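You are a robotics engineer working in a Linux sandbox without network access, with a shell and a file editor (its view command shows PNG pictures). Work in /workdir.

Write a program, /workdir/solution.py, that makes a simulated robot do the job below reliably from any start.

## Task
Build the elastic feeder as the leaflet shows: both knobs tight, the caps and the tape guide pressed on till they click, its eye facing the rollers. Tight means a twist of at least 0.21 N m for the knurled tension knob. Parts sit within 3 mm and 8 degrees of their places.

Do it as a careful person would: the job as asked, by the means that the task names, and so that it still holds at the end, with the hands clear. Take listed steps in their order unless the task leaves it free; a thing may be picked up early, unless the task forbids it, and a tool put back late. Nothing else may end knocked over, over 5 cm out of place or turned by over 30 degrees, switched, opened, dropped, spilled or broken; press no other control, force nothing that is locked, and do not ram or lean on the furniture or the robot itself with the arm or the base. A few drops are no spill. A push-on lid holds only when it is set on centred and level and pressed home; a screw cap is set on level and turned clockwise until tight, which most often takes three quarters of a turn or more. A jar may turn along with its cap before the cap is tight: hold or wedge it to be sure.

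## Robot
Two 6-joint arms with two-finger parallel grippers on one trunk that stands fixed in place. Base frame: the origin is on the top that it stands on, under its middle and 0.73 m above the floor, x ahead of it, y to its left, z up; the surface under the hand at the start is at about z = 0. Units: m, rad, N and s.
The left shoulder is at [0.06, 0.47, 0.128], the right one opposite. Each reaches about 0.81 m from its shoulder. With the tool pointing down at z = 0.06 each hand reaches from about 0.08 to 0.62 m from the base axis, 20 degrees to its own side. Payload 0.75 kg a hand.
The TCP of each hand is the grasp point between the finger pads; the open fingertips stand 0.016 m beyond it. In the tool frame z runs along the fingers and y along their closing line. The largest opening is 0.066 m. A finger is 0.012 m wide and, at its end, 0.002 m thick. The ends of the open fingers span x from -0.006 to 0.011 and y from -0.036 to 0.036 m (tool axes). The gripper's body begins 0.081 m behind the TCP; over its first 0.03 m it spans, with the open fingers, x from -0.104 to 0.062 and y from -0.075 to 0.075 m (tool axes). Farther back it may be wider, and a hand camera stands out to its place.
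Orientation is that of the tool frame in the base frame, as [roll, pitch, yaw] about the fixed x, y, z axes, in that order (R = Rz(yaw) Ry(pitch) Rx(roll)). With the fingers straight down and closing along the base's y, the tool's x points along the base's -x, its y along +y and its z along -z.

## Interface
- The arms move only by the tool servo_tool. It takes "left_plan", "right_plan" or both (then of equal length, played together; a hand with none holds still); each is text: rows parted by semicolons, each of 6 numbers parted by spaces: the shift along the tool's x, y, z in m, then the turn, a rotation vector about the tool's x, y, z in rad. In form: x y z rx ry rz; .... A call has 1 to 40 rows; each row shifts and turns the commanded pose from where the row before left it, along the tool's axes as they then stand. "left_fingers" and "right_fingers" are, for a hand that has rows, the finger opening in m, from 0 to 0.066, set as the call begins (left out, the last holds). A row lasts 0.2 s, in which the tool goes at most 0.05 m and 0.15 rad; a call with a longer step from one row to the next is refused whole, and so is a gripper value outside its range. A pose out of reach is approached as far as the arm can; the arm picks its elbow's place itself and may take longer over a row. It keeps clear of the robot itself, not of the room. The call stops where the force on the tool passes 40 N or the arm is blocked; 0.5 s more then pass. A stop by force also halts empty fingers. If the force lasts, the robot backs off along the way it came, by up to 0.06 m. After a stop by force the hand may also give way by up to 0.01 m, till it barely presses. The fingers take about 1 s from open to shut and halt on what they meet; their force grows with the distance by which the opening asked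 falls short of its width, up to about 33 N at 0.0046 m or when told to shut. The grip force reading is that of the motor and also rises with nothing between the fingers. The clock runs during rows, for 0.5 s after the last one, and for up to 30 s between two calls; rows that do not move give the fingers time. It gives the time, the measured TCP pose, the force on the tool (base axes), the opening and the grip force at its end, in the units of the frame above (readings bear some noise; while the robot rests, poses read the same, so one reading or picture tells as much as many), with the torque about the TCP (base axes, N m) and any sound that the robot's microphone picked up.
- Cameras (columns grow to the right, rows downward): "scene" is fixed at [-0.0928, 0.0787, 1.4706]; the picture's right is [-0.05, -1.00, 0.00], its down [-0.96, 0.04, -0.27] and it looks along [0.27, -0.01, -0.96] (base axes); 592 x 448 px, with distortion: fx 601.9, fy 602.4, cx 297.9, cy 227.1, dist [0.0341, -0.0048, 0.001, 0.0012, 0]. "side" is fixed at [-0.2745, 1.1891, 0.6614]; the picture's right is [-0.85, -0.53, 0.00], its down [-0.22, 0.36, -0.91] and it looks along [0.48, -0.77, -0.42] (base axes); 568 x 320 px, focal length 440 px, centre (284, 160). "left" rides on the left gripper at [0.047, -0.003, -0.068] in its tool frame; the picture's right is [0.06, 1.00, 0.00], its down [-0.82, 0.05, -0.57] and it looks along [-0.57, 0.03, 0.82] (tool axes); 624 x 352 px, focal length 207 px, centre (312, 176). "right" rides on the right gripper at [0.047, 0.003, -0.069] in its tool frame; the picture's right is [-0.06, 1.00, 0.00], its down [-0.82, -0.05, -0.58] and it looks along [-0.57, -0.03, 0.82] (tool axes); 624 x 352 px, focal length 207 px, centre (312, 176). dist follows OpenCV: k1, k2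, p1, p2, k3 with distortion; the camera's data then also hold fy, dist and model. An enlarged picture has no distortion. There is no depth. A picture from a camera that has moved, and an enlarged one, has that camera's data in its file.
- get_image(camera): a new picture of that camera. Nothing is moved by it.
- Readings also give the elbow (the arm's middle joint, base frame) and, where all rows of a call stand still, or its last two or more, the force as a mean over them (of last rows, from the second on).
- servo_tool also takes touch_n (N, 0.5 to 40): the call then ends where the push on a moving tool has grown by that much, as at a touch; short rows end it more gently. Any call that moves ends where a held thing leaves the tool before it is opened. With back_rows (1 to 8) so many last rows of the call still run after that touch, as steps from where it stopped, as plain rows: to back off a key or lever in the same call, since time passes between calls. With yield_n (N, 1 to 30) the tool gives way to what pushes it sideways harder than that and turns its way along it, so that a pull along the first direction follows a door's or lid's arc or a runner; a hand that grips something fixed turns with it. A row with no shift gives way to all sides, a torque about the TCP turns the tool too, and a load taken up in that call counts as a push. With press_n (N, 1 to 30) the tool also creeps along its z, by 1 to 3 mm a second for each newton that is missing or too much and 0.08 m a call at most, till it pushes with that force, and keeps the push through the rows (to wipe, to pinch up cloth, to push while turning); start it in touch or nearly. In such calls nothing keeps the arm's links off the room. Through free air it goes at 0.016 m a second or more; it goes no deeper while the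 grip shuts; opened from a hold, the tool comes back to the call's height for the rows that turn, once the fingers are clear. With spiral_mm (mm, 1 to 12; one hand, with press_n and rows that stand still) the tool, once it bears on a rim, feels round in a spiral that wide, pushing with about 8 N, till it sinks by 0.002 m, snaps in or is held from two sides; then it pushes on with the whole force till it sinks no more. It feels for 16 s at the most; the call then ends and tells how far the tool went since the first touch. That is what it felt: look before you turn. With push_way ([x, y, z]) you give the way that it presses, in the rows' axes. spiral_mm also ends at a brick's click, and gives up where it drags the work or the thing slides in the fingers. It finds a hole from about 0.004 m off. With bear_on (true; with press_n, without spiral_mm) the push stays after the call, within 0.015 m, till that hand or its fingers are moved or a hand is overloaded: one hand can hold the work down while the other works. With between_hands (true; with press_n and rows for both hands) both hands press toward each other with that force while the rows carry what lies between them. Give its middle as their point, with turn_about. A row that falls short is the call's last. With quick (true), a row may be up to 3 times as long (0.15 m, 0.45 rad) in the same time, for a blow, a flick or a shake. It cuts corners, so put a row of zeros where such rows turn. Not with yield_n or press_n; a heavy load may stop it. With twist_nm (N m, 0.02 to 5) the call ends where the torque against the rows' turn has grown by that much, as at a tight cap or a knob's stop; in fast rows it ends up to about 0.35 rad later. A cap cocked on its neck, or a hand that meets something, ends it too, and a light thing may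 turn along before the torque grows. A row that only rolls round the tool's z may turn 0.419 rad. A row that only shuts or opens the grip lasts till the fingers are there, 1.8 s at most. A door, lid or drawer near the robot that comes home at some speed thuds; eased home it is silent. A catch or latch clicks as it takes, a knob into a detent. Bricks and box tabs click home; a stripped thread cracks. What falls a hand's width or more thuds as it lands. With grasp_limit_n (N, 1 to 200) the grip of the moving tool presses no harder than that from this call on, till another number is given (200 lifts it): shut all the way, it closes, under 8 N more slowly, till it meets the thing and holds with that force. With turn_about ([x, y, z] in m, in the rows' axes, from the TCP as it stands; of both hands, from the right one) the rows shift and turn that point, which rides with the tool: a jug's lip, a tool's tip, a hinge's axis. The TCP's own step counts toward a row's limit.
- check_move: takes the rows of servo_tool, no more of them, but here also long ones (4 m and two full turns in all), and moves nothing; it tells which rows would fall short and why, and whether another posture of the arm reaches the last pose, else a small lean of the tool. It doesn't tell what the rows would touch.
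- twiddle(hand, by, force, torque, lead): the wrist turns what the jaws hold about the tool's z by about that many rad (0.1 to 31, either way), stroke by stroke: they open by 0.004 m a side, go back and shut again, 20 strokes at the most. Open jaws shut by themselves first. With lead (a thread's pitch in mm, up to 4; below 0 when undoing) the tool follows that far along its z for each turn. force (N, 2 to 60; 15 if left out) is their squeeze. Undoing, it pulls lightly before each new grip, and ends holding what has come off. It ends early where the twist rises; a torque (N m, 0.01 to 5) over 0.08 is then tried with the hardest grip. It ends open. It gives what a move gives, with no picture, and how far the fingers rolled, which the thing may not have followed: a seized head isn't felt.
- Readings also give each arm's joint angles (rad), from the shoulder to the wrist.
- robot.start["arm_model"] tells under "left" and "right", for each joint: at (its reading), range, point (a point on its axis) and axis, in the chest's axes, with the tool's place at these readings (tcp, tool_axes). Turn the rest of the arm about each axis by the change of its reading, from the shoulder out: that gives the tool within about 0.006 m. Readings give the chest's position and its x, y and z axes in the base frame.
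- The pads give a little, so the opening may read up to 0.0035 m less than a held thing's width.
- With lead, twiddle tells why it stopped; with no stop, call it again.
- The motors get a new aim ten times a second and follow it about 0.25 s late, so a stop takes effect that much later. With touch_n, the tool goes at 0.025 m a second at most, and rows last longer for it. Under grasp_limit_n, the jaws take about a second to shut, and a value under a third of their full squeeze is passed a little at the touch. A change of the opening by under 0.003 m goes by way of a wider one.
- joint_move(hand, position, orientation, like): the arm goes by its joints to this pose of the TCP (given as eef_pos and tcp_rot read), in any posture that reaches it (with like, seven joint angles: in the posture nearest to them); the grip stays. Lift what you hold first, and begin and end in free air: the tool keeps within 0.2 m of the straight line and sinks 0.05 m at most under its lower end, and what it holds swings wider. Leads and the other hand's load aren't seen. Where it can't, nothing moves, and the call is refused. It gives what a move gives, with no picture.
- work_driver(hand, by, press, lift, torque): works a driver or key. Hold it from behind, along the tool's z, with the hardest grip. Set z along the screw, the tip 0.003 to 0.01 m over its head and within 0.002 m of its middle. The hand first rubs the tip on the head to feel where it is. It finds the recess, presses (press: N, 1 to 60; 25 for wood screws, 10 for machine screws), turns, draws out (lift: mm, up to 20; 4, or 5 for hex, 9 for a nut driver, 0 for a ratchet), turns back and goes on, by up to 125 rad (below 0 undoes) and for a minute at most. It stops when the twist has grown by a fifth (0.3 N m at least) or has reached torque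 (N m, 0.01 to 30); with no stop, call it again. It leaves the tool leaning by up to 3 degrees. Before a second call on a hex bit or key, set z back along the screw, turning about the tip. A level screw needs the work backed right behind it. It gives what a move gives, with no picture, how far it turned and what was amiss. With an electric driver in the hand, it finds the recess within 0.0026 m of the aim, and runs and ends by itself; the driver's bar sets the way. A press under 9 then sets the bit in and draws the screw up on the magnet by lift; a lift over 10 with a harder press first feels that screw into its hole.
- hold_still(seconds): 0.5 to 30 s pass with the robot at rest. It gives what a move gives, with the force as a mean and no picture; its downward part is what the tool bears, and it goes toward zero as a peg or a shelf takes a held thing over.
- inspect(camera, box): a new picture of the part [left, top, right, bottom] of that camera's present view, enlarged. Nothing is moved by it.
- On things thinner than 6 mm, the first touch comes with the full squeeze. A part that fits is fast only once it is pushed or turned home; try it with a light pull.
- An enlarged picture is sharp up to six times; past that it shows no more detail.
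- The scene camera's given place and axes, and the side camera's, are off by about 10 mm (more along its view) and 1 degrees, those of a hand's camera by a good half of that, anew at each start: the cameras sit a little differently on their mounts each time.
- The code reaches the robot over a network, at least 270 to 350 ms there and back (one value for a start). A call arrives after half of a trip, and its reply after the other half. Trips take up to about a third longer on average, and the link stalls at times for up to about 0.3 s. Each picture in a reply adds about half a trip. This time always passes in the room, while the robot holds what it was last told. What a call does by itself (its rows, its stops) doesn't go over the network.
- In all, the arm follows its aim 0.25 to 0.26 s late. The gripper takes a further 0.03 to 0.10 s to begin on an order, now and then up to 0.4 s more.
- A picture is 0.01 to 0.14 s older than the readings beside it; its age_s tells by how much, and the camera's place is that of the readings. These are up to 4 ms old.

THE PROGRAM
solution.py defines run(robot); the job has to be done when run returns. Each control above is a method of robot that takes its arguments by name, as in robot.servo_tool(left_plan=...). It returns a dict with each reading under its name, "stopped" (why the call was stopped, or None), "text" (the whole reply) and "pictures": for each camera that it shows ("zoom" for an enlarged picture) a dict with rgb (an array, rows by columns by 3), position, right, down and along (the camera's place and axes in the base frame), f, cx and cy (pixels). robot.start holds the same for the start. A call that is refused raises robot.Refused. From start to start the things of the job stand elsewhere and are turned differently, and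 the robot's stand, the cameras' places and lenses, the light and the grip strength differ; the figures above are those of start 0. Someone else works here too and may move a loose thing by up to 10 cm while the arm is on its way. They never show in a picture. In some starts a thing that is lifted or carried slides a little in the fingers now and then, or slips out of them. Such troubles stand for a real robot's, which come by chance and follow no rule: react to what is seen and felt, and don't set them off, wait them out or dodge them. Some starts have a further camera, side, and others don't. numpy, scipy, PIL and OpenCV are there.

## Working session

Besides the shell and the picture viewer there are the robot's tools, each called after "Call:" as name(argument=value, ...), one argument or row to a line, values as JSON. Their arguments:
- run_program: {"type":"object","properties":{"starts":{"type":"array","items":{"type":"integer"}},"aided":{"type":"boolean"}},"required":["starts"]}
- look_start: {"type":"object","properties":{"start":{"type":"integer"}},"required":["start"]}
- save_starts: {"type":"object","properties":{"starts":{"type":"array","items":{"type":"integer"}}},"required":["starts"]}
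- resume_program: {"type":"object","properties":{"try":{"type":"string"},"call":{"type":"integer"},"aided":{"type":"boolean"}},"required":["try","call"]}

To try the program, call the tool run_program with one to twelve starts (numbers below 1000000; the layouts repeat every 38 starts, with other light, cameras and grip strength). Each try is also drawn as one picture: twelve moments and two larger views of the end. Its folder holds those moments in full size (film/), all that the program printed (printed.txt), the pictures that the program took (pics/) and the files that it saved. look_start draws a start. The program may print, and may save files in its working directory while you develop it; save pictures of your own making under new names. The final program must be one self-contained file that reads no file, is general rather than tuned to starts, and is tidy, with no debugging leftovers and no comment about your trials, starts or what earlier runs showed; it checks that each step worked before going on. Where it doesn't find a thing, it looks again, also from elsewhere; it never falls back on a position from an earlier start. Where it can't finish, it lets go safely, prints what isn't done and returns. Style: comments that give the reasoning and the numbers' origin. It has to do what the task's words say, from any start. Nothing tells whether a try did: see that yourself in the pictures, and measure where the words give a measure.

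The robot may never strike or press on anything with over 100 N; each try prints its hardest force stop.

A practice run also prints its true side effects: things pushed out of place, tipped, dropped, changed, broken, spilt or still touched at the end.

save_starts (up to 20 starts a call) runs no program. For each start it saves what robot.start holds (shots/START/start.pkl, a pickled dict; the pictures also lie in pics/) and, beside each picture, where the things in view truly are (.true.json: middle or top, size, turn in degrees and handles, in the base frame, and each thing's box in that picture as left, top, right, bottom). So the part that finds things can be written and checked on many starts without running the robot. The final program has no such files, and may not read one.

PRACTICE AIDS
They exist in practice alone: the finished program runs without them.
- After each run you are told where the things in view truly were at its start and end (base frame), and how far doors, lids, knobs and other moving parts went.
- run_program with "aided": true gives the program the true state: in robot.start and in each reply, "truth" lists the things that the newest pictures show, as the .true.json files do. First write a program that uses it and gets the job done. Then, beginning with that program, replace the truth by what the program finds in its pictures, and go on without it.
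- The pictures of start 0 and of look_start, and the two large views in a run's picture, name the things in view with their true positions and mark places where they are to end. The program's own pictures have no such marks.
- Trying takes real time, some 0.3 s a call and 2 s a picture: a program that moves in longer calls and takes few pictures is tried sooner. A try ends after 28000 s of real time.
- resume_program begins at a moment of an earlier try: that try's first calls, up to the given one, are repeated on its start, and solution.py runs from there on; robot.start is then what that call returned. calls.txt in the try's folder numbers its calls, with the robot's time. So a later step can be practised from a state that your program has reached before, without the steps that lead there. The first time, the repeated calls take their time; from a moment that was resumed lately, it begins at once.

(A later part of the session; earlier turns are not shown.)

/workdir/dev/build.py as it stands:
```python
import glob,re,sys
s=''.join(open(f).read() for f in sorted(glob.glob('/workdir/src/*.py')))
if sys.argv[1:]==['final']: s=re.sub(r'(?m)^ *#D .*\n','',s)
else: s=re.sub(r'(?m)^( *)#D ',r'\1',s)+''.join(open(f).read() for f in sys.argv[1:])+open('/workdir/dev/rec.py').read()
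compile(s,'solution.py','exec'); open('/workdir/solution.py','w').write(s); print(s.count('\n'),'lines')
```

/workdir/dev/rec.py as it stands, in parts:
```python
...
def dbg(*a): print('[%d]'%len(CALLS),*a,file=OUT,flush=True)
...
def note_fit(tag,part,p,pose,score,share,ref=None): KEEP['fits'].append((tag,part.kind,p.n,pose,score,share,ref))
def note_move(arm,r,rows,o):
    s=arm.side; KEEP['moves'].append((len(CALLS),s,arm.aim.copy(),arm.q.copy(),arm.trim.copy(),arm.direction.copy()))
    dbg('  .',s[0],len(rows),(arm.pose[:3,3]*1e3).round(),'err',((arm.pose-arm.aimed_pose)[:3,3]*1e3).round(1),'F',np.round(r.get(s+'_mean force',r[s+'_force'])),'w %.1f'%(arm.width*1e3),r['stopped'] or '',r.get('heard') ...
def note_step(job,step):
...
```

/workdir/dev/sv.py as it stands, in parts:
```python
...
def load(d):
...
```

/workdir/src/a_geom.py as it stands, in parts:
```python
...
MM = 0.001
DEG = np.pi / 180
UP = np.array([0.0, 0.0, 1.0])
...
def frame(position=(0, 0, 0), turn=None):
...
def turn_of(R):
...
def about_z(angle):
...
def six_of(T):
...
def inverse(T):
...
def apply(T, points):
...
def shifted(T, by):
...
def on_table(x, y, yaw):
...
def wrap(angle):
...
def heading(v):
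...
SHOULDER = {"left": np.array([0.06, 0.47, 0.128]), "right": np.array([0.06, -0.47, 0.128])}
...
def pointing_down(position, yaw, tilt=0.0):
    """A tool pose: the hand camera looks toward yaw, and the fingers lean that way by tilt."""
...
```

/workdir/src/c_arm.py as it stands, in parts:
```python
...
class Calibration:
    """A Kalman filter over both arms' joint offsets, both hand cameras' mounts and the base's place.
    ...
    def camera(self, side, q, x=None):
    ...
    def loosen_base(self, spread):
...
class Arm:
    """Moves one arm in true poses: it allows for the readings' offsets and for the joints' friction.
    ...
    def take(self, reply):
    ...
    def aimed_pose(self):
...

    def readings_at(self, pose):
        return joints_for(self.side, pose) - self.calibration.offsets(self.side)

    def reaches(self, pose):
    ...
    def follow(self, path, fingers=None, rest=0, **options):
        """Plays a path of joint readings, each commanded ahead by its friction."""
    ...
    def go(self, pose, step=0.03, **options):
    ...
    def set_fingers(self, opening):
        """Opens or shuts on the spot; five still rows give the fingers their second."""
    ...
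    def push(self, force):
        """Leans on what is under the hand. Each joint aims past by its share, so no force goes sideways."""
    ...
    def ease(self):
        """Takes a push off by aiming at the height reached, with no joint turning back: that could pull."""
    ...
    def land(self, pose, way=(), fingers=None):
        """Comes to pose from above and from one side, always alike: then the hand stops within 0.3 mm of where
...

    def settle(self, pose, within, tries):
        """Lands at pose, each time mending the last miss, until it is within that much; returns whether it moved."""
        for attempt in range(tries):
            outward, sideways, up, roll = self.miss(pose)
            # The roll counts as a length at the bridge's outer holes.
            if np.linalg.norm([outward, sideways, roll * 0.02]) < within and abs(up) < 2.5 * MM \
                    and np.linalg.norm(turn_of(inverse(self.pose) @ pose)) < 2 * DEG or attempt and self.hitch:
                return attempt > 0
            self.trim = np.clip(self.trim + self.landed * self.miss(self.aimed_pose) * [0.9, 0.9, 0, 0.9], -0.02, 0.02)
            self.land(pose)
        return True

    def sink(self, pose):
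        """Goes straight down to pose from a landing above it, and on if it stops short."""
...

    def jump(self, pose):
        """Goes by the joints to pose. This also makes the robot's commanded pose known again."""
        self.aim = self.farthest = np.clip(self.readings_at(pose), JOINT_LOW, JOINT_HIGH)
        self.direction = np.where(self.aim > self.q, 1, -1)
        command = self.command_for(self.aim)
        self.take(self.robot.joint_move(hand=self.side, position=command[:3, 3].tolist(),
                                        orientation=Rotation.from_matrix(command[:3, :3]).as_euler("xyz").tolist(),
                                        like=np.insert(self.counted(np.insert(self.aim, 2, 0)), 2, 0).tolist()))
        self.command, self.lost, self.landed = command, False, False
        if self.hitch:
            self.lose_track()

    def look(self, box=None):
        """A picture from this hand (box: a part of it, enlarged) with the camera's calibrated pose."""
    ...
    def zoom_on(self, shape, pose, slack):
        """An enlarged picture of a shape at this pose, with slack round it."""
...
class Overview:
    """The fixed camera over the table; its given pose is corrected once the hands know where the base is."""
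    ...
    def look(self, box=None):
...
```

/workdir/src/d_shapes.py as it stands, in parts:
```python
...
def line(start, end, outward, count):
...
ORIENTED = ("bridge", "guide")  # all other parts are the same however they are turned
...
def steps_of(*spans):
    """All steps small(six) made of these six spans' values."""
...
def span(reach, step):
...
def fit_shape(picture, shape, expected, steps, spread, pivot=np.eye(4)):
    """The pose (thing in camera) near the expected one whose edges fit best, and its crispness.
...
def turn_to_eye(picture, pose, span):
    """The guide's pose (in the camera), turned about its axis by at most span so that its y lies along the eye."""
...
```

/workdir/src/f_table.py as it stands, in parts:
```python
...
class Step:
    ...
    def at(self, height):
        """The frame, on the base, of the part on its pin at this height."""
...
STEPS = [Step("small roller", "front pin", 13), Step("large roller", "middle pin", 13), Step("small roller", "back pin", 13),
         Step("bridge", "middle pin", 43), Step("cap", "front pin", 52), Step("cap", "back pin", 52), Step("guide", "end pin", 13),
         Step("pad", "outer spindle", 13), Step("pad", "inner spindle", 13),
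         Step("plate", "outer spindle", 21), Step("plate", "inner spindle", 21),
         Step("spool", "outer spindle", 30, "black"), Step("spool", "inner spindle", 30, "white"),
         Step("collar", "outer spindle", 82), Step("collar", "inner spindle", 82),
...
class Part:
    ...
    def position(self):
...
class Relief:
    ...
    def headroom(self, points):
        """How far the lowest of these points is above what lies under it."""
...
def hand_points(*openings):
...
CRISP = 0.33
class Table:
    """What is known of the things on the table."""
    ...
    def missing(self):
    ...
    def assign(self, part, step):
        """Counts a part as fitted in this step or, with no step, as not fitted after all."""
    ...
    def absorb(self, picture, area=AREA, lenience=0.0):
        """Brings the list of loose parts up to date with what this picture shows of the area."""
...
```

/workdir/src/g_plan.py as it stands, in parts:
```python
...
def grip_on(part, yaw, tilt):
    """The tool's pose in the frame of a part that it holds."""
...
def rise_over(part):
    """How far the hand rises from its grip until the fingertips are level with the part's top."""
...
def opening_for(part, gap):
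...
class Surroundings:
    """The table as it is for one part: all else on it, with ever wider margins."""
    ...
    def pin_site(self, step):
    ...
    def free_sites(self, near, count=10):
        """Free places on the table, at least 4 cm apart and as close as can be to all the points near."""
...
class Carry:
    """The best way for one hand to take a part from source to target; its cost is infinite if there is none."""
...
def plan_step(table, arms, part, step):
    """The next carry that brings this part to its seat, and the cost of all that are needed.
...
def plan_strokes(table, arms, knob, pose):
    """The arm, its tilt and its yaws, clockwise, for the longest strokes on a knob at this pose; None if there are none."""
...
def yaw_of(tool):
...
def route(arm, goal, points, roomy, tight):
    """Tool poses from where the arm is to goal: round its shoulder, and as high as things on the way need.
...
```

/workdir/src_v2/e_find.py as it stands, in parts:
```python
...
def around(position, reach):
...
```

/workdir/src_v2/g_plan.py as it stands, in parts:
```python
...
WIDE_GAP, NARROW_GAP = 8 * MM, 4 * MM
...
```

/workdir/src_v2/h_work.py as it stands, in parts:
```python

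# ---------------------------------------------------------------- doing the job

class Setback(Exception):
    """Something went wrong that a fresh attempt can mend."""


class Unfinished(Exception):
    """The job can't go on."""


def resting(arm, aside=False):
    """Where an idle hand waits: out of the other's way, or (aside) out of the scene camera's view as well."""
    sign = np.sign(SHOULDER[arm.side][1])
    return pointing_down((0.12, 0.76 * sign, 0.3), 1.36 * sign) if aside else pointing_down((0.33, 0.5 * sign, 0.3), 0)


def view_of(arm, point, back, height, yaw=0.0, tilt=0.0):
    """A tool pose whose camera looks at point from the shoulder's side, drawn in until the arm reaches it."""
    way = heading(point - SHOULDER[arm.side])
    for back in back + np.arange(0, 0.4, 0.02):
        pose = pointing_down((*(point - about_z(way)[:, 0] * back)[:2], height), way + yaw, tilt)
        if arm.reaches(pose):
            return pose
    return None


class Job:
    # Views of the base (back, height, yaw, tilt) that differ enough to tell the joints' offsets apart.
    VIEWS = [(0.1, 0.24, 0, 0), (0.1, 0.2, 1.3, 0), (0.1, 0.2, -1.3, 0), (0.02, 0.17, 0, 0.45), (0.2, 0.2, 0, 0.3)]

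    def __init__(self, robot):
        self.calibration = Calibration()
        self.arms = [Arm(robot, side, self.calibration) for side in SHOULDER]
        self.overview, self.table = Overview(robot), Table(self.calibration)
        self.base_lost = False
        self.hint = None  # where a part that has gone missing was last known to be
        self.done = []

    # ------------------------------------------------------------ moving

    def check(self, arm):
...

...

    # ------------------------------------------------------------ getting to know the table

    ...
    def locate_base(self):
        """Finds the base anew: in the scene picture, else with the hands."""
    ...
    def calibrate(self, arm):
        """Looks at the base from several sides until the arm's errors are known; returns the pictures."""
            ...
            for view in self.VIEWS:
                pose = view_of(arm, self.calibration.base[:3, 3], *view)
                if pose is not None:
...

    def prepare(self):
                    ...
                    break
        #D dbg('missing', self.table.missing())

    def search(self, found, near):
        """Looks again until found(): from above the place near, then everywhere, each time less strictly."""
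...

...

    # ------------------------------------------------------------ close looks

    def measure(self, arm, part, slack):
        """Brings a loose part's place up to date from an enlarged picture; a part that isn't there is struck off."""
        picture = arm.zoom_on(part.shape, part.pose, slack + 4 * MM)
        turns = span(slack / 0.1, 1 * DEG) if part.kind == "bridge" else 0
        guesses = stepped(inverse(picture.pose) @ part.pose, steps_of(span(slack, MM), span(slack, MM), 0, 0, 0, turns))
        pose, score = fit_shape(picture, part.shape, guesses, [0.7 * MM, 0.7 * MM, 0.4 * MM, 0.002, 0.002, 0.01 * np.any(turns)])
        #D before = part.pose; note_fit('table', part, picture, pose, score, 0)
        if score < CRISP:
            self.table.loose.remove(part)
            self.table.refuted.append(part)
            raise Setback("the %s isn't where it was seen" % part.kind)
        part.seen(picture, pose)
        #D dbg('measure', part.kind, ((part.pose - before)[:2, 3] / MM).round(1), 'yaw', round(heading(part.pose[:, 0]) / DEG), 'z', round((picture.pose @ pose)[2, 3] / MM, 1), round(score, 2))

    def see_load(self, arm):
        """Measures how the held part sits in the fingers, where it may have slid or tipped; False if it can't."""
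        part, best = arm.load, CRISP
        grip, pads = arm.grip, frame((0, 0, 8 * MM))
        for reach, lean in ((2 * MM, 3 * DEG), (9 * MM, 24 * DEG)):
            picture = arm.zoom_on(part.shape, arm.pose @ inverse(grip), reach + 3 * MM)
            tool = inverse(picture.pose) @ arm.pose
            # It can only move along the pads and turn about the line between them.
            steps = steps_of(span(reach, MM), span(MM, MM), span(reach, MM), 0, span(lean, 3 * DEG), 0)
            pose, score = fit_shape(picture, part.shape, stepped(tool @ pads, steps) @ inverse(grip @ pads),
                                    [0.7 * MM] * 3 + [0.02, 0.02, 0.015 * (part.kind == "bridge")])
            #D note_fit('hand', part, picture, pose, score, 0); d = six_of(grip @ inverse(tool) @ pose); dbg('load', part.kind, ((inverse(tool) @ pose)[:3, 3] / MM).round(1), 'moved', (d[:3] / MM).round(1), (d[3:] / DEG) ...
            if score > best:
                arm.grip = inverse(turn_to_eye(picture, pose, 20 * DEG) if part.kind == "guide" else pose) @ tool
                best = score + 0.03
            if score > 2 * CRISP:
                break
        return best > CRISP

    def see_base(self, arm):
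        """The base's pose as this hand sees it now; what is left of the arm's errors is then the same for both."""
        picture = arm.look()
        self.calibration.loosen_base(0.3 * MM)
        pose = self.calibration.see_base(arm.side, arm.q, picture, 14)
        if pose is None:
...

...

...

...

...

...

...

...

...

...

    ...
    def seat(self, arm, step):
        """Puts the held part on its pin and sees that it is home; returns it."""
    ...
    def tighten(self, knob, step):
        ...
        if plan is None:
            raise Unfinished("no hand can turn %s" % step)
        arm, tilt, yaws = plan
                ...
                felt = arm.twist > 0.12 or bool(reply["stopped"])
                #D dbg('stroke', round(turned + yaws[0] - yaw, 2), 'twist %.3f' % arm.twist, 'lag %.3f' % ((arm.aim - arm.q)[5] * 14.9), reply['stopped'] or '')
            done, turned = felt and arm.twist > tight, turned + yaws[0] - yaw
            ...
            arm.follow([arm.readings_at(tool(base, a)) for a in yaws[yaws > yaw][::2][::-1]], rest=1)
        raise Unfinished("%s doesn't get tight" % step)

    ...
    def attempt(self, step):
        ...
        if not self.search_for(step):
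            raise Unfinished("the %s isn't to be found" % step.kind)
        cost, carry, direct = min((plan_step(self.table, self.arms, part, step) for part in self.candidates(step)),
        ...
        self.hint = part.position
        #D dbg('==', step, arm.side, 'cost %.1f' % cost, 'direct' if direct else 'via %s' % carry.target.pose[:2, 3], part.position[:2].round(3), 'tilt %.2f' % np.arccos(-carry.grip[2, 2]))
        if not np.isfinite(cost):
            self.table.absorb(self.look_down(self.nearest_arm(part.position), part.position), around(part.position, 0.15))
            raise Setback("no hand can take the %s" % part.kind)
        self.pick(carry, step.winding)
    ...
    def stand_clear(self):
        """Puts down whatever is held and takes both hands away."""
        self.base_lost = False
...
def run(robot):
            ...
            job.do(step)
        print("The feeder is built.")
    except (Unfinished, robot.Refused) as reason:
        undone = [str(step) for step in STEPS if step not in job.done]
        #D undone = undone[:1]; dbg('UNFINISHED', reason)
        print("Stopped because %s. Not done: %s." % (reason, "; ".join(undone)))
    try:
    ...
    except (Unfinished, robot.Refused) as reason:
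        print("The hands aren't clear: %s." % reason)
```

```bash
cd /workdir; python - <<'E'
s=open('src/h_work.py').read()
a=s.index("    # ------------------------------------------------------------ getting to know the table"); b=s.index("    # ------------------------------------------------------------ close looks")
know=s[a:b].replace("pose = view_of(arm, self.calibration.base[:3, 3], *view)","pose = self.view_of(arm, self.calibration.base[:3, 3], *view)")
head='''

# ---------------------------------------------------------------- doing the job

class Setback(Exception):
    """Something went wrong that a fresh attempt can mend."""


class Unfinished(Exception):
    """The job can't go on."""


# At this height the fingertips, and whatever they hold, are above the finished feeder.
CLEAR = 0.17
# A knob counts as tight at this reading, which includes up to 0.06 N m of the wrist's friction.
# That is well over the 0.21 N m asked, and well under the 0.55 N m at which the fingers slip.
TIGHT = 0.35
# The knobs' thread: its pitch, and more turning (rad) than its 39 rad of length can take.
PITCH, LONGEST_TURN = 1.25 * MM, 60


def resting(arm, aside=False):
    """Where an idle hand waits: out of the other's way, or (aside) out of the scene camera's view as well."""
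    sign = np.sign(SHOULDER[arm.side][1])
    return pointing_down((0.12, 0.76 * sign, 0.3), 1.36 * sign) if aside else pointing_down((0.33, 0.5 * sign, 0.3), 0)


class Job:
    # Views of the base (back, height, yaw, tilt) that differ enough to tell the joints' offsets apart.
    VIEWS = [(0.1, 0.24, 0, 0), (0.1, 0.2, 1.3, 0), (0.1, 0.2, -1.3, 0), (0.02, 0.17, 0, 0.45), (0.2, 0.2, 0, 0.3)]

    def __init__(self, robot):
        self.calibration = Calibration()
        self.arms = [Arm(robot, side, self.calibration) for side in SHOULDER]
        self.overview, self.table = Overview(robot), Table(self.calibration)
        self.base_lost = False
        self.hint = None  # where a part that has gone missing was last known to be
        self.done = []

    # ------------------------------------------------------------ moving

    def check(self, arm):
        if arm.load and not arm.holds(arm.load):
            raise Setback("the %s slipped out" % arm.load.kind)
        if arm.hitch or np.linalg.norm((arm.pose - arm.aimed_pose)[:3, 3]) > 0.02:
            arm.lost = True
            raise Setback("the %s arm was held up: %s" % (arm.side, arm.hitch or "it didn't arrive"))

    def lift(self, arm):
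        """Takes a hand straight up out of whatever it is among."""
        if arm.aimed_pose[2, 3] < CLEAR - 5 * MM:
            arm.rise(CLEAR - arm.aimed_pose[2, 3])
        if arm.lost:
            arm.jump(arm.aimed_pose)

    def travel(self, arm, goal, fingers=None):
        """Takes a hand over everything on the table to goal, after the other has made room."""
        other = self.arms[arm is self.arms[0]]
        if abs(other.pose[1, 3]) < 0.45 or other.pose[2, 3] < 0.25:
            self.move(other, resting(other))
        self.move(arm, goal, fingers)

    def move(self, arm, goal, fingers=None):
        if arm.lost:
            self.lift(arm)
        points = hand_points(arm.width, fingers or arm.width)
        if arm.load:
            points = np.vstack([points, apply(inverse(arm.grip), np.vstack([arm.load.shape.foot, np.zeros(3)]))])
        arm.land(goal, route(arm, goal, points, *(self.table.relief(margin, [arm.load]) for margin in (15 * MM, 2 * MM))), fingers)
        self.check(arm)

    def clear_view(self):
        for arm in self.arms:
            if np.linalg.norm((arm.pose - resting(arm, aside=True))[:3, 3]) > 0.08:
                self.travel(arm, resting(arm, aside=True))
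        return self.overview.look()

    def view_of(self, arm, point, back, height, yaw=0.0, tilt=0.0):
        """A tool pose whose camera looks at point from the shoulder's side, drawn in until it is free and in reach."""
        way, relief, points = heading(point - SHOULDER[arm.side]), self.table.relief(15 * MM), hand_points(0.066)
        for back in back + np.arange(0, 0.4, 0.02):
            pose = pointing_down((*(point - about_z(way)[:, 0] * back)[:2], height), way + yaw, tilt)
            if arm.reaches(pose) and relief.headroom(apply(pose, points)) > 0.015:
                return pose
        return None

    def sweep(self, near=None):
        """Pictures from the hands, with the area that each shows well; first those closest to near."""
        spots = [(arm, SHOULDER[arm.side] + about_z(angle * np.sign(SHOULDER[arm.side][1]))[:, 0] * reach)
                 for arm in self.arms for angle, reach in ((0.3, 0.34), (0.2, 0.56), (-0.3, 0.56), (-0.5, 0.3), (-0.75, 0.56), (-1.2, 0.45))]
        if near is not None:
            spots.sort(key=lambda spot: np.linalg.norm((spot[1] - near)[:2]))
        for arm, spot in spots:
            yield self.look_down(arm, spot), around(spot, 0.2)

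    def look_down(self, arm, spot):
        pose = self.view_of(arm, spot, 0.1, 0.22)
        self.travel(arm, resting(arm) if pose is None else pose, fingers=0.066)
        return arm.look()

    def nearest_arm(self, position):
        return min(self.arms, key=lambda arm: np.linalg.norm(position - SHOULDER[arm.side]))

'''
tail='''    # ------------------------------------------------------------ close looks

    def see_loose(self, arm, part, slack):
        """A loose part's pose from an enlarged picture; a part that isn't there is struck off."""
        picture, bridge = arm.zoom_on(part.shape, part.pose, slack + 4 * MM), part.kind == "bridge"
        steps = steps_of(span(slack, MM), span(slack, MM), 0, 0, 0, span(slack / 0.1 * bridge, 1 * DEG))
        pose, score = fit_shape(picture, part.shape, inverse(picture.pose) @ part.pose, steps, [0.02, 0.02, 0.8 * MM, 0.002, 0.002, 0.2 * bridge])
        #D before = part.pose; note_fit('table', part, picture, pose, score, 0)
        if score < CRISP:
            self.table.loose.remove(part)
            self.table.refuted.append(part)
            #D dbg('measure', part.kind, 'FAILED', round(score, 2))
            raise Setback("the %s isn't where it was seen" % part.kind)
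        part.seen(picture, pose)
        #D dbg('measure', part.kind, ((part.pose - before)[:2, 3] / MM).round(1), 'yaw', round(heading(part.pose[:, 0]) / DEG), 'z', round((picture.pose @ pose)[2, 3] / MM, 1), round(score, 2))
        # The height as this camera sees it is the one that fits this hand.
        return frame((picture.pose @ pose)[:3, 3], part.pose[:3, :3])

    def see_load(self, arm):
        """Measures how the held part sits in the fingers, where it may have slid or tipped; False if it can't."""
        part, grip, best = arm.load, arm.grip, CRISP
        # Shutting shifts a part between the fingers. After that it can only slide along the pads or turn between them.
        near = [0.4 * MM, 0.4 * MM, 1 * MM, 0.008, 0.015, 0.01] if part.crispness else [1 * MM, 2 * MM, 0.6 * MM, 0.01, 0.015, 0.03]
        far = [0.01, near[1], 0.01, near[3], 0.5, near[5]]
        usual = max(0.45, 0.85 * part.crispness)
        for reach, sideways, lean, spread in ((2 * MM, 2 * MM, 3 * DEG, near), (9 * MM, 1 * MM, 33 * DEG, far)):
            picture = arm.zoom_on(part.shape, arm.pose @ inverse(grip), reach + 3 * MM)
            tool = inverse(picture.pose) @ arm.pose
            steps = steps_of(span(reach, MM), span(sideways, MM), span(reach, MM), 0, span(lean, 3 * DEG), 0)
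            pose, score = fit_shape(picture, part.shape, tool @ inverse(grip), steps, np.r_[spread[:5], spread[5] * (part.kind == "bridge")],
                                    pivot=grip @ frame((0, 0, 8 * MM)))
            #D note_fit('hand', part, picture, pose, score, 0); d = six_of(grip @ inverse(tool) @ pose); dbg('load', part.kind, ((inverse(tool) @ pose)[:3, 3] / MM).round(1), 'moved', (d[:3] / MM).round(1), (d[3:] / DEG).round(1), round(score, 2))
            if score > best:
                arm.grip = inverse(turn_to_eye(picture, pose, 20 * DEG) if part.kind == "guide" else pose) @ tool
                part.crispness, best = score, score + 0.03
            if score > usual:
                break
        return best > CRISP

    def see_base(self, arm):
        """The base's pose as this hand sees it now; what is left of the arm's errors is then the same for both."""
        picture = arm.look()
        self.calibration.loosen_base(0.3 * MM)
        pose = self.calibration.see_base(arm.side, arm.q, picture, 14)
        if pose is None:
            self.base_lost = True
            raise Setback("the base isn't where it was")
        return self.calibration.camera(arm.side, arm.q) @ pose

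    def see_on_pin(self, arm, part, base, highest):
        """A part's frame on the base if it shows on its pin with its foot no higher than that, else None."""
        step, lowest = part.step, part.step.seat[2, 3] - 3 * MM
        middle = base @ step.at((lowest + highest) / 2)
        picture = arm.zoom_on(part.shape, middle, (highest - lowest) / 3 + 4 * MM)
        # The pin holds it to within half a millimetre sideways.
        steps = steps_of(span(0.6 * MM, 0.6 * MM), span(0.6 * MM, 0.6 * MM), span((highest - lowest) / 2, 0.7 * MM), 0, 0, 0)
        pose, score = fit_shape(picture, part.shape, inverse(picture.pose) @ middle, steps,
                                [0.4 * MM, 0.4 * MM, 0.1, 0.005, 0.005, 0.005 * (part.kind == "bridge")])
        found = inverse(base) @ picture.pose @ (turn_to_eye(picture, pose, 90 * DEG) if part.kind == "guide" else pose)
        #D note_fit('pin', part, picture, pose, score, 0, inverse(picture.pose) @ base @ step.seat); dbg('on pin', part.kind, ((found - step.seat)[:3, 3] / MM).round(1), 'yaw %.1f' % (heading(found[:, 0]) / DEG), round(score, 2))
        if score < CRISP or np.linalg.norm((found - step.seat)[:2, 3]) > 2.5 * MM:
            return None
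        return frame(found[:3, 3], about_z(heading(found[:, 0])))

    # ------------------------------------------------------------ taking and putting down

    def grasp(self, arm, part, grip, pose, locate):
        """Lines the open fingers up just over a part at pose, which locate() measures anew, goes down and shuts them."""
        for _ in range(3):
            for _ in range(3):
                if not arm.settle(shifted(pose @ grip, UP * (rise_over(part) + 6 * MM)), 1.2 * MM):
                    break
                self.check(arm)
                pose = locate()
            arm.sink(pose @ grip)
            self.check(arm)
            if np.linalg.norm(arm.miss(pose @ grip)[:3]) < 2.5 * MM:
                break
            arm.rise(rise_over(part) + 0.012)
        self.shut_on(arm, part)
        arm.load, arm.grip, part.crispness = part, inverse(pose) @ arm.pose, 0.0

    def shut_on(self, arm, part):
        opening = arm.width
        arm.set_fingers(0)
        if not arm.holds(part):
            arm.set_fingers(opening)
            raise Setback("the fingers missed the %s" % part.kind)

    def pick(self, carry, winding):
        arm, part = carry.arm, carry.part
        planned = part.pose
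        self.travel(arm, shifted(part.pose @ carry.grip, UP * max(rise_over(part) + 0.03, 0.065)), opening_for(part, carry.source.gap))
        self.table.absorb(arm.look(), around(part.position, 0.1))
        if part not in self.table.loose:
            raise Setback("the %s has gone" % part.kind)
        pose = self.see_loose(arm, part, 10 * MM)
        if winding and part.winding != winding:
            raise Setback("this spool isn't the %s one" % winding)
        site = Surroundings(self.table, part).site(part.pose, carry.source.gap)
        if site.cost(arm, carry.grip) > carry.source.cost(arm, carry.grip) + 2.5 or abs(six_of(inverse(planned) @ part.pose)[5]) > 0.3:
            raise Setback("things lie otherwise than planned")
        self.grasp(arm, part, carry.grip, pose, lambda: self.see_loose(arm, part, 4 * MM))
        self.table.loose.remove(part)
        # From here on the part's frame is turned so that it ends square with its target's.
        arm.grip = frame(turn=about_z(carry.spin)) @ arm.grip
        self.see_load(arm)

    def release(self, arm, gap):
        """Lets go. The push is taken off first, or the hand would lurch down as it opens."""
        part = arm.load
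        arm.ease()
        arm.load = None
        arm.set_fingers(opening_for(part, gap))

    def put_down(self, arm, site):
        part = arm.load
        self.travel(arm, shifted(site.pose @ arm.grip, UP * 0.07))
        self.table.absorb(arm.look(), around(site.pose[:3, 3], 0.08))
        self.see_load(arm)
        if self.table.relief(3 * MM).headroom(apply(site.pose, part.shape.foot)) < 0:
            raise Setback("the place to put the %s down is taken" % part.kind)
        tool = site.pose @ arm.grip
        if not np.isfinite(site.cost(arm, arm.grip)):
            # A part that has tipped far in the fingers rights itself on the table.
            tool = site.pose @ grip_on(part, yaw_of(arm.grip), 0)
        arm.land(shifted(tool, UP * 0.012))
        self.check(arm)
        arm.sink(tool)
        arm.push(3)
        pose = arm.pose @ inverse(arm.grip)
        part.pose = on_table(*pose[:2, 3], heading(pose[:, 0]) if part.kind in ORIENTED else 0)
        self.release(arm, site.gap)
        self.table.loose.append(part)
        arm.rise(rise_over(part) + 0.02)

    def put_aside(self, arm):
        """Puts the held part down at whichever free place nearby suits the way that it is held."""
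        part = arm.load
        self.table.assign(part, None)
        sites = Surroundings(self.table, part).free_sites([arm.pose[:3, 3], SHOULDER[arm.side]])
        options = [(site.cost(arm, grip) + surcharge, yaw, site) for site in sites
                   for yaw in ([0, np.pi] if part.kind in ORIENTED else np.arange(0, 360, 20) * DEG)
                   for grip, surcharge in ((frame(turn=about_z(yaw)) @ arm.grip, 0), (grip_on(part, yaw + yaw_of(arm.grip), 0), 10))]
        cost, yaw, site = min(options, key=lambda option: option[0], default=(np.inf, 0, None))
        if not np.isfinite(cost):
            raise Unfinished("there is no place to put the %s down" % part.kind)
        arm.grip = frame(turn=about_z(yaw)) @ arm.grip
        self.put_down(arm, site)

    # ------------------------------------------------------------ fitting a part

    def offset(self, arm, step):
        """Looks at the held part and the base: the base's pose, the part's worst miss sideways, and its height."""
        if not self.see_load(arm):
            raise Setback("the %s can't be made out in the hand" % step.kind)
        base = self.see_base(arm)
        pose, bores = inverse(base) @ arm.pose @ inverse(arm.grip), arm.load.shape.bores * [1, 1, 0]
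        miss = np.linalg.norm((apply(pose, bores) - apply(step.seat, bores))[:, :2], axis=1).max()
        #D dbg('offset', ((pose - step.seat)[:2, 3] / MM).round(2), 'miss %.2f' % (miss / MM), 'over entry %.1f' % ((pose[2, 3] - step.entry) / MM), (turn_of(pose) / DEG).round(1))
        return base, miss, pose[2, 3]

    def lower(self, arm, step, base, height, pace):
        """Aims the held part at this height on its pin; returns how far above that it stays."""
        arm.go(base @ step.at(height) @ arm.grip, step=pace, rest=1)
        #D dbg('lowered', step.kind, 'to %.1f' % (height / MM), 'short %.1f' % (((inverse(base) @ arm.pose @ inverse(arm.grip))[2, 3] - height) / MM))
        return (inverse(base) @ arm.pose @ inverse(arm.grip))[2, 3] - height

    def line_up(self, arm, step):
        """Brings the held part to 6 mm over its pin's tip; returns the base's pose, or None if it isn't in line."""
        # A bore is 0.5 mm wider in radius than its pin, and the bevels lead in as much again.
        for within in np.array([0.6, 0.6, 0.6, 0.6, 0.8, 0.8, 1.0]) * MM:
            base = self.offset(arm, step)[0]
            seated = base @ step.at(step.rest) @ arm.grip
            room = self.table.relief(0, [arm.load]).headroom(apply(seated, hand_points(arm.width)))
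            if not arm.reaches(seated) or room < -5 * MM:
                raise Setback("the %s sits too badly in the fingers" % step.kind)
            if not arm.settle(base @ step.at(step.entry + 6 * MM) @ arm.grip, within):
                return base
            self.check(arm)
        return None

    def thread(self, arm, step):
        """Lines the held part up over its pin and lowers it onto the tip; returns the base's pose."""
        self.travel(arm, self.calibration.base @ step.at(step.entry + 0.018) @ arm.grip)
        self.table.assign(arm.load, step)
        for _ in range(3):
            base = self.line_up(arm, step)
            if base is None:
                continue
            # On the tip it would stay 6 mm short; the arm is soft enough for that to do no harm.
            blocked = self.lower(arm, step, base, step.entry - 6 * MM, 3 * MM) > 4.5 * MM
            self.check(arm)
            # A click in the pause for a picture would go unheard.
            if step.clicks and not blocked:
                return base
            base, miss, height = self.offset(arm, step)
            if miss < 1.5 * MM and height < step.entry - (1.6 if step.kind == "knob" else 3) * MM:
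                return base
            arm.rise(0.018)
            self.check(arm)
        raise Setback("the %s won't go onto the pin" % step.kind)

    def press(self, arm, step, base):
        """Takes the held part down its pin, pushes it home and lets go; returns the height at which it was felt to stop."""
        arm.sounds.clear()
        height = (inverse(base) @ arm.aimed_pose @ inverse(arm.grip))[2, 3]
        # The arm pushes with 1 to 2 N for each mm that it aims too low, so short stages keep a jam harmless.
        for stage in np.linspace(height, step.rest, int(np.ceil(max(height - step.rest, 0) / 0.016)) + 1)[1:]:
            if self.lower(arm, step, base, stage, 4 * MM) > 6 * MM or arm.hitch:
                break
        else:
            # It takes about 9 N to click; at 23 N the fingers slide.
            for force in [12, 20] if step.clicks else [3]:
                if "snap" not in arm.sounds[-1:] and not arm.hitch:
                    arm.push(force)
        height = (inverse(base) @ arm.pose @ inverse(arm.grip))[2, 3]
        #D dbg('pressed', step.kind, 'height %.1f' % ((height - step.rest) / MM), arm.sounds)
        self.release(arm, NARROW_GAP)
        return height

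    def confirm(self, arm, part, felt):
        """Sees that a part just let go is home, and takes the hand off it."""
        step = part.step
        seen = self.see_on_pin(arm, part, self.see_base(arm), max(felt, step.rest) + 8 * MM)
        arm.rise(max(step.entry - step.rest, part.shape.top) + 0.01)
        # With the pin through it a part can't have gone elsewhere, even if the picture shows it poorly. A knob can.
        if seen is None and step.kind == "knob" or (felt if seen is None else seen[2, 3]) > step.rest + 2.5 * MM:
            raise Setback("%s isn't down" % step)
        if seen is not None and step.kind == "guide" and abs(heading(seen[:, 0])) > 6 * DEG:
            raise Setback("the guide's eye doesn't face the rollers")
        if step.clicks and "snap" not in arm.sounds[-1:]:
            # What stays silent and down under two more full pushes has clicked unheard between two calls.
            part.silent_presses = 1 if arm.sounds else part.silent_presses + 1
            if part.silent_presses < 3:
                raise Setback("%s hasn't clicked" % step)

    def visit(self, arm, part, grip, gap):
        """Brings the open hand over a part's pin; returns the base's pose and the part's frame on it."""
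        step = part.step
        self.travel(arm, self.calibration.base @ step.at(step.entry + rise_over(part) + 0.012) @ grip, opening_for(part, gap))
        for _ in range(2):
            base = self.see_base(arm)
            seen = self.see_on_pin(arm, part, base, step.entry + 2 * MM)
            if seen is not None:
                return base, seen
            arm.land(shifted(arm.aimed_pose, UP * 0.02))
            self.check(arm)
        self.table.assign(part, None)
        self.hint = apply(base, step.seat[:3, 3]) * [1, 1, 0]
        raise Setback("the %s isn't on its pin" % part.kind)

    def retake(self, part):
        """Takes a fresh hold of a part that is on its pin but not known to be home; returns the arm and the base's pose."""
        site = Surroundings(self.table, part).pin_site(part.step)
        carry = Carry(self.arms, site, site)
        if not np.isfinite(carry.cost):
            raise Unfinished("no hand can get at %s" % part.step)
        base, seen = self.visit(carry.arm, part, carry.grip, NARROW_GAP)
        self.grasp(carry.arm, part, carry.grip, base @ seen, lambda: self.see_base(carry.arm) @ seen)
        return carry.arm, self.offset(carry.arm, part.step)[0]

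    # ------------------------------------------------------------ the knobs

    def stroke(self, arm, tool, yaw, last):
        """Turns the held knob from yaw toward last; returns the yaw reached and the twists read once it grew stiff."""
        twists = []
        while yaw > last + 0.08:
            # The twist grows by 0.75 N m per rad, so once it is felt it is read after every step of 0.08 rad.
            stiff = bool(arm.hitch) or arm.twist > 0.12
            ahead = np.arange(yaw, last, -0.08)[1:2 if stiff else 36]
            arm.follow([arm.readings_at(tool(turn)) for turn in ahead], rest=2, twist_nm=0.12)
            yaw = ahead[-1] + wrap(yaw_of(inverse(tool(0, 0)) @ arm.aimed_pose) - ahead[-1])
        return yaw, twists

'''
open('/tmp/head.txt','w').write(head+know); open('/tmp/tail.txt','w').write(tail[:tail.index("    # ------------------------------------------------------------ the knobs")])
E
cat > /tmp/rest.txt <<'E'
    # ------------------------------------------------------------ the knobs

    def stroke(self, arm, tool, yaw, last):
        """Turns the held knob from yaw toward last, or until it is tight; returns the yaw reached and whether it is.

        tool(yaw) is the hand's pose.
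        """
        twists = []
        while yaw > last + 0.09:
            # The twist grows by 0.75 N m per rad, so once it is felt it is read after every step of 0.08 rad.
            stiff = bool(arm.hitch) or arm.twist > 0.13
            ahead = np.arange(yaw, last, -0.08)[1:2 if stiff else 36]
            arm.follow([arm.readings_at(tool(turn)) for turn in ahead], rest=2, twist_nm=0.14)
            yaw = ahead[-1] + wrap(yaw_of(arm.aimed_pose) - yaw_of(tool(ahead[-1])))
            #D dbg('stroke', 'yaw %.2f' % yaw, 'twist %.3f' % arm.twist, 'lag %.3f' % ((arm.aim - arm.q)[5] * 14.9), arm.hitch or '')
            twists = twists + [arm.twist] if stiff else []
            # A twist that stops growing means that the fingers or the base are giving way: more would only shove it.
            stalled = len(twists) > 2 and twists[-1] < twists[-3] + 0.03
            if arm.twist > TIGHT or stalled and min(twists[-3:]) > 0.27:
                return yaw, True
            if stalled or arm.hitch and "twist" not in arm.hitch and "torque" not in arm.hitch:
                raise Setback("the knob won't take more twist")
        return yaw, False

    def tighten(self, knob):
        """Screws a knob down, stroke by stroke, until it is tight."""
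        step, opening = knob.step, opening_for(knob, WIDE_GAP)
        plan = plan_strokes(self.table, self.arms, knob, self.calibration.base @ step.at(step.rest))
        if plan is None:
            raise Unfinished("no hand can turn %s" % step)
        arm, tilt, yaws = plan
        base, seen = self.visit(arm, knob, grip_on(knob, yaws[0], tilt), WIDE_GAP)
        height, turned, tight = min(seen[2, 3], step.rest), 0.0, False

        def tool(yaw, rise=0.0):
            # The knob is upright, however the base seems to lean.
            return frame(apply(base, step.at(height + rise)[:3, 3]), self.calibration.base[:3, :3]) @ grip_on(knob, yaw, tilt)

        while not tight:
            if turned > LONGEST_TURN:
                raise Unfinished("%s doesn't get tight" % step)
            # The knob belongs on the axis that the wrist rolls round.
            for _ in range(4):
                base = self.see_base(arm)
                if not arm.settle(tool(yaws[0]), 0.9 * MM):
                    break
                self.check(arm)
            self.shut_on(arm, knob)
            try:
                # Aiming a little low lets the hand follow the thread.
                yaw, tight = self.stroke(arm, lambda turn: tool(turn, -1.5 * MM), yaws[0], yaws[-1])
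            finally:
                arm.set_fingers(opening)
            turned += yaws[0] - yaw
            height = max(height - PITCH * (yaws[0] - yaw) / (2 * np.pi), step.seat[2, 3])
            #D dbg('turned %.2f' % turned, tight)
            if arm.lost and not tight:
                self.travel(arm, tool(yaws[0], rise_over(knob) + 0.012))
            elif not tight:
                arm.land(tool(yaws[0]), [tool(turn, 4 * MM) for turn in yaws[yaws > yaw][::-3]])
                self.check(arm)
        seen = self.see_on_pin(arm, knob, self.see_base(arm), step.entry)
        arm.rise(rise_over(knob) + 0.02)
        if seen is None or seen[2, 3] > step.seat[2, 3] + 3 * MM:
            raise Setback("%s is stiff but doesn't show as down" % step)

    # ------------------------------------------------------------ one step, with fresh attempts

    def fetch(self, step):
        """Picks up a part for this step; returns the arm, or None if it was only put within the other hand's reach."""
        def candidates():
            return [part for part in self.table.loose if part.kind == step.kind and part.winding in (step.winding, None)]

        if not candidates() and not self.search(candidates, self.hint):
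            raise Unfinished("the %s isn't to be found" % step.kind)
        cost, carry, direct = min((plan_step(self.table, self.arms, part, step) for part in candidates()),
                                  key=lambda plan: plan[0] - 10 * plan[1].part.score)
        arm, part = carry.arm, carry.part
        self.hint = part.position
        #D dbg('==', step, arm.side, 'cost %.1f' % cost, 'direct' if direct else 'via %s' % carry.target.pose[:2, 3], part.position[:2].round(3), 'tilt %.2f' % np.arccos(-carry.grip[2, 2]))
        if not np.isfinite(cost):
            self.table.absorb(self.look_down(self.nearest_arm(part.position), part.position), around(part.position, 0.15))
            raise Setback("no hand can take the %s" % part.kind)
        self.pick(carry, step.winding)
        return arm if direct else self.put_down(arm, carry.target)

    def attempt(self, step):
        """One go at a step, from however far it has got; True once the step is done."""
        part = next((part for part in self.table.fitted if part.step is step), None)
        if part is None:
            arm = self.fetch(step)
            if arm is None:
                return False
            part, base = arm.load, self.thread(arm, step)
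            self.confirm(arm, part, self.press(arm, step, base))
        elif step.kind != "knob":
            arm, base = self.retake(part)
            self.confirm(arm, part, self.press(arm, step, base))
        if step.kind == "knob":
            self.tighten(part)
        return True

    def recover(self):
        """Frees both hands. What is still held is put down; what was dropped is sought by the next attempt."""
        for arm in self.arms:
            if arm.load and not arm.holds(arm.load):
                arm.load, self.hint = None, arm.pose[:3, 3] * [1, 1, 0]
            elif arm.load and arm.threaded:
                self.release(arm, NARROW_GAP)
            self.lift(arm)
        for arm in self.arms:
            if arm.load:
                self.put_aside(arm)
        if self.base_lost:
            self.locate_base()
            self.calibrate(self.nearest_arm(self.calibration.base[:3, 3]))
            self.base_lost = False

    def insist(self, action, troubled=False):
        """Repeats an action, with the hands freed after each setback, until it reports success."""
        reason, self.hint, self.table.mishaps = "a part is put down and taken up again without end", None, []
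        for _ in range(12):
            try:
                if troubled:
                    self.recover()
                troubled = False
                if action():
                    return
            except Setback as setback:
                #D dbg('SETBACK', setback)
                troubled, reason = True, setback
                self.table.mishaps += [arm.pose for arm in self.arms if arm.pose[2, 3] < 0.2]
        raise Unfinished(reason)

    def build(self):
        self.insist(self.prepare)
        for step in STEPS:
            self.insist(lambda: self.attempt(step))
            self.done.append(step)
            #D note_step(self, step)

    def stand_clear(self):
        """Puts down whatever is held and takes both hands away."""
        self.base_lost = False
        self.insist(self.clear_view, troubled=True)


def run(robot):
    job = Job(robot)
    #D KEEP['job'] = job
    try:
        job.build()
        print("The feeder is built.")
    except (Unfinished, robot.Refused) as reason:
        undone = [str(step) for step in STEPS if step not in job.done]
        #D undone = undone[:1]; dbg('UNFINISHED', reason)
        print("Stopped because %s. Not done: %s." % (reason, "; ".join(undone)))
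    try:
        job.stand_clear()
    except (Unfinished, robot.Refused) as reason:
        print("The hands aren't clear: %s." % reason)
E
cat /tmp/head.txt /tmp/tail.txt /tmp/rest.txt > src/h_work.py
python - <<'E'
def sub(f,a,b):
    s=open(f).read(); assert s.count(a)==1,(f,a,s.count(a)); open(f,'w').write(s.replace(a,b))
f='/workdir/src/h_work.py'
sub(f,"        #D dbg('missing', self.table.missing())\n","        #D dbg('missing', self.table.missing())\n        return True\n")
sub(f,'''            elif arm.load and arm.threaded:
                self.release(arm, NARROW_GAP)
''','')
sub(f,'''        self.grasp(carry.arm, part, carry.grip, base @ seen, lambda: self.see_base(carry.arm) @ seen)
        return carry.arm, self.offset(carry.arm, part.step)[0]
''','''        self.grasp(carry.arm, part, carry.grip, base @ seen, lambda: self.see_base(carry.arm) @ seen)
        # It is pressed from where the fingers found it, so the hand doesn't push it against its pin.
        return carry.arm, carry.arm.pose @ inverse(seen @ carry.arm.grip)
''')
f='/workdir/src/c_arm.py'
sub(f,'''    def settle(self, pose, within, tries):
        """Lands at pose, each time mending the last miss, until it is within that much; returns whether it moved."""
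        for attempt in range(tries):
            outward, sideways, up, roll = self.miss(pose)
            # The roll counts as a length at the bridge's outer holes.
            if np.linalg.norm([outward, sideways, roll * 0.02]) < within and abs(up) < 2.5 * MM \\
                    and np.linalg.norm(turn_of(inverse(self.pose) @ pose)) < 2 * DEG or attempt and self.hitch:
                return attempt > 0
            self.trim = np.clip(self.trim + self.landed * self.miss(self.aimed_pose) * [0.9, 0.9, 0, 0.9], -0.02, 0.02)
            self.land(pose)
        return True
''','''    def settle(self, pose, within):
        """Unless the hand is within that much of pose, lands there, mending the last miss; returns whether it moved."""
        outward, sideways, up, roll = self.miss(pose)
        # The roll counts as a length on the bridge.
        if np.linalg.norm([outward, sideways, roll * 0.03]) < within and abs(up) < 2.5 * MM \\
                and np.linalg.norm(turn_of(inverse(self.pose) @ pose)) < 2 * DEG:
            return False
        self.trim = np.clip(self.trim + self.landed * self.miss(self.aimed_pose) * [0.9, 0.9, 0, 0.9], -0.02, 0.02)
        self.land(pose)
        return True
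''')
sub(f,'''    def jump(self, pose):''','''    def rise(self, by):
        self.go(shifted(self.aimed_pose, UP * by), step=0.015)

    def jump(self, pose):''')
sub(f,'''    def readings_at(self, pose):''','''    def holds(self, part):
        # The pads give, and a waist is narrower than the rim.
        return -6 * MM < self.width - 2 * part.shape.radius < 2 * MM

    def readings_at(self, pose):''')
E
grep -n "arm.pose @ inverse(seen" src/h_work.py
```

```text
451:        return carry.arm, carry.arm.pose @ inverse(seen @ carry.arm.grip)
```

```bash
cd /workdir; python - <<'E'
def sub(f,a,b):
    s=open(f).read(); assert s.count(a)==1,(f,a,s.count(a)); open(f,'w').write(s.replace(a,b))
f='/workdir/src/h_work.py'
sub(f,'''        self.grasp(carry.arm, part, carry.grip, base @ seen, lambda: self.see_base(carry.arm) @ seen)
        # It is pressed from where the fingers found it, so the hand doesn't push it against its pin.
        return carry.arm, carry.arm.pose @ inverse(seen @ carry.arm.grip)
''','''        pose = self.grasp(carry.arm, part, carry.grip, base @ seen, lambda: self.see_base(carry.arm) @ seen)
        return carry.arm, pose @ inverse(seen)
''')
sub(f,'''        arm.load, arm.grip, part.crispness = part, inverse(pose) @ arm.pose, 0.0
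''','''        arm.load, arm.grip, part.crispness = part, inverse(pose) @ arm.pose, 0.0
        return pose
''')
sub(f,'''        """Lines the open fingers up just over a part at pose, which locate() measures anew, goes down and shuts them."""''',
'''        """Lines the open fingers up just over a part, goes down and shuts them.

        locate() measures the part's pose anew; the last one is returned.
        """''')
sub(f,'np.linspace(height, step.rest, int(np.ceil(max(height - step.rest, 0) / 0.016)) + 1)[1:]','np.linspace(height, step.rest, int(abs(height - step.rest) / 0.016) + 2)[1:]')
sub(f,'''        self.travel(arm, self.calibration.base @ step.at(step.entry + 0.018) @ arm.grip)
        self.table.assign(arm.load, step)
''','''        self.table.assign(arm.load, step)
        self.hint = apply(self.calibration.base, step.at(0)[:3, 3])
        self.travel(arm, self.calibration.base @ step.at(step.entry + 0.018) @ arm.grip)
''')
sub(f,'''        self.hint = apply(base, step.seat[:3, 3]) * [1, 1, 0]
''','')
sub(f,'''            if arm.load and not arm.holds(arm.load):
                arm.load, self.hint = None, arm.pose[:3, 3] * [1, 1, 0]
            self.lift(arm)
''','''            self.lift(arm)
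            if arm.load:
                arm.set_fingers(0)
                if arm.width < 1.5 * MM:
                    arm.load, self.hint = None, arm.pose[:3, 3] * [1, 1, 0]
''')
sub(f,'''        self.table.absorb(arm.look(), around(site.pose[:3, 3], 0.08))
        self.see_load(arm)
        if self.table.relief(3 * MM).headroom(apply(site.pose, part.shape.foot)) < 0:
            raise Setback("the place to put the %s down is taken" % part.kind)
''','''        self.see_load(arm)
''')
sub(f,'''        if arm.load and not arm.holds(arm.load):
            raise Setback("the %s slipped out" % arm.load.kind)''','''        if arm.load and arm.width < 1.5 * MM:
            raise Setback("the %s slipped out" % arm.load.kind)''')
sub(f,'''        if seen is None or seen[2, 3] > step.seat[2, 3] + 3 * MM:
            raise Setback("%s is stiff but doesn't show as down" % step)''','''        if seen is not None and seen[2, 3] > step.seat[2, 3] + 3.5 * MM:
            raise Unfinished("%s is stiff before it is down" % step)''')
s=open(f).read(); a=s.index("    def stroke("); b=s.index("    def tighten(")
s=s[:a]+'''    def stroke(self, arm, knob, tool, yaw, last):
        """Turns the held knob from yaw toward last, or until it is tight; returns the yaw reached and whether it is.

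        tool(yaw) is the hand's pose.
        """
        twists, stiff = [], True
        while yaw > last + 0.09:
            # The twist grows by 0.75 N m per rad, so once it is felt it is read after every step of 0.08 rad.
            path = [arm.readings_at(tool(turn)) for turn in np.arange(yaw, last, -0.08)[1:36]]
            if stiff:
                arm.follow(path[:1], rest=2)
            else:
                arm.follow(path, rest=2, twist_nm=0.14)
            yaw += wrap(yaw_of(arm.aimed_pose) - yaw_of(tool(yaw)))
            #D dbg('stroke', 'yaw %.2f' % yaw, 'twist %.3f' % arm.twist, 'lag %.3f' % ((arm.aim - arm.q)[5] * 14.9))
            twists = twists + [arm.twist] if stiff else []
            stiff = bool(arm.hitch) or arm.twist > 0.13
            # A twist that stops growing means that the fingers or the base are giving way: more would only shove it.
            stalled = len(twists) > 2 and twists[-1] < twists[-3] + 0.03
            if arm.twist > TIGHT or stalled and min(twists[-3:]) > 0.28:
                return yaw, True
            if stalled and stiff or not arm.holds(knob):
                raise Setback("the knob won't take more twist")
        return yaw, False

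'''+s[b:]
s=s.replace("self.stroke(arm, lambda turn","self.stroke(arm, knob, lambda turn")
open(f,'w').write(s)
sub('/workdir/dev/rec.py',"""'w %.1f'%(arm.width*1e3),r['stopped'] or '',""","""'w %.1f'%(arm.width*1e3),'t',(arm.trim*1e3).round(),arm.hitch or '',""")
E
python dev/build.py; python -m pyflakes solution.py 2>&1 | head; cat > dev/undef.py <<'E'
# crude check for undefined global names and unknown attributes
import ast,builtins,sys
t=ast.parse(open('/workdir/solution.py').read())
defined=set(dir(builtins)); attrs=set()
for n in ast.walk(t):
    if isinstance(n,(ast.FunctionDef,ast.ClassDef)): defined.add(n.name); attrs.add(n.name)
    elif isinstance(n,ast.Name) and not isinstance(n.ctx,ast.Load): defined.add(n.id); attrs.add(n.id)
    elif isinstance(n,ast.arg): defined.add(n.arg)
    elif isinstance(n,ast.alias): defined.add(n.asname or n.name)
    elif isinstance(n,ast.ExceptHandler) and n.name: defined.add(n.name)
    elif isinstance(n,ast.Attribute) and not isinstance(n.ctx,ast.Load): attrs.add(n.attr)
used={n.id for n in ast.walk(t) if isinstance(n,ast.Name) and isinstance(n.ctx,ast.Load)}
ua={n.attr for n in ast.walk(t) if isinstance(n,ast.Attribute) and isinstance(n.ctx,ast.Load)}
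print('undefined',used-defined)
print('attrs',sorted({n.attr for n in ast.walk(t) if isinstance(n,ast.Attribute) and not (isinstance(n.value,ast.Name) and n.value.id in('np','cv2'))}-attrs))
print('unused',[n.name for n in ast.walk(t) if isinstance(n,(ast.FunctionDef,ast.ClassDef)) and n.name not in used|ua and not n.name.startswith('__')])
E
python dev/undef.py
```

```text
2058 lines
python3.13: No module named pyflakes
undefined set()
attrs ['CDLL', 'all', 'any', 'append', 'as_euler', 'as_matrix', 'as_rotvec', 'astype', 'copy', 'default_rng', 'dump', 'findall', 'format_exc', 'from_euler', 'from_matrix', 'from_rotvec', 'get', 'get_image', 'inspect', 'inv', 'items', 'join', 'joint_move', 'mallopt', 'max', 'mean', 'min', 'norm', 'pop', 'process_time', 'reduce', 'remove', 'reshape', 'round', 'servo_tool', 'solve', 'sort', 'sum', 'svd', 'time', 'tolist', 'transpose', 'values']
unused []
```

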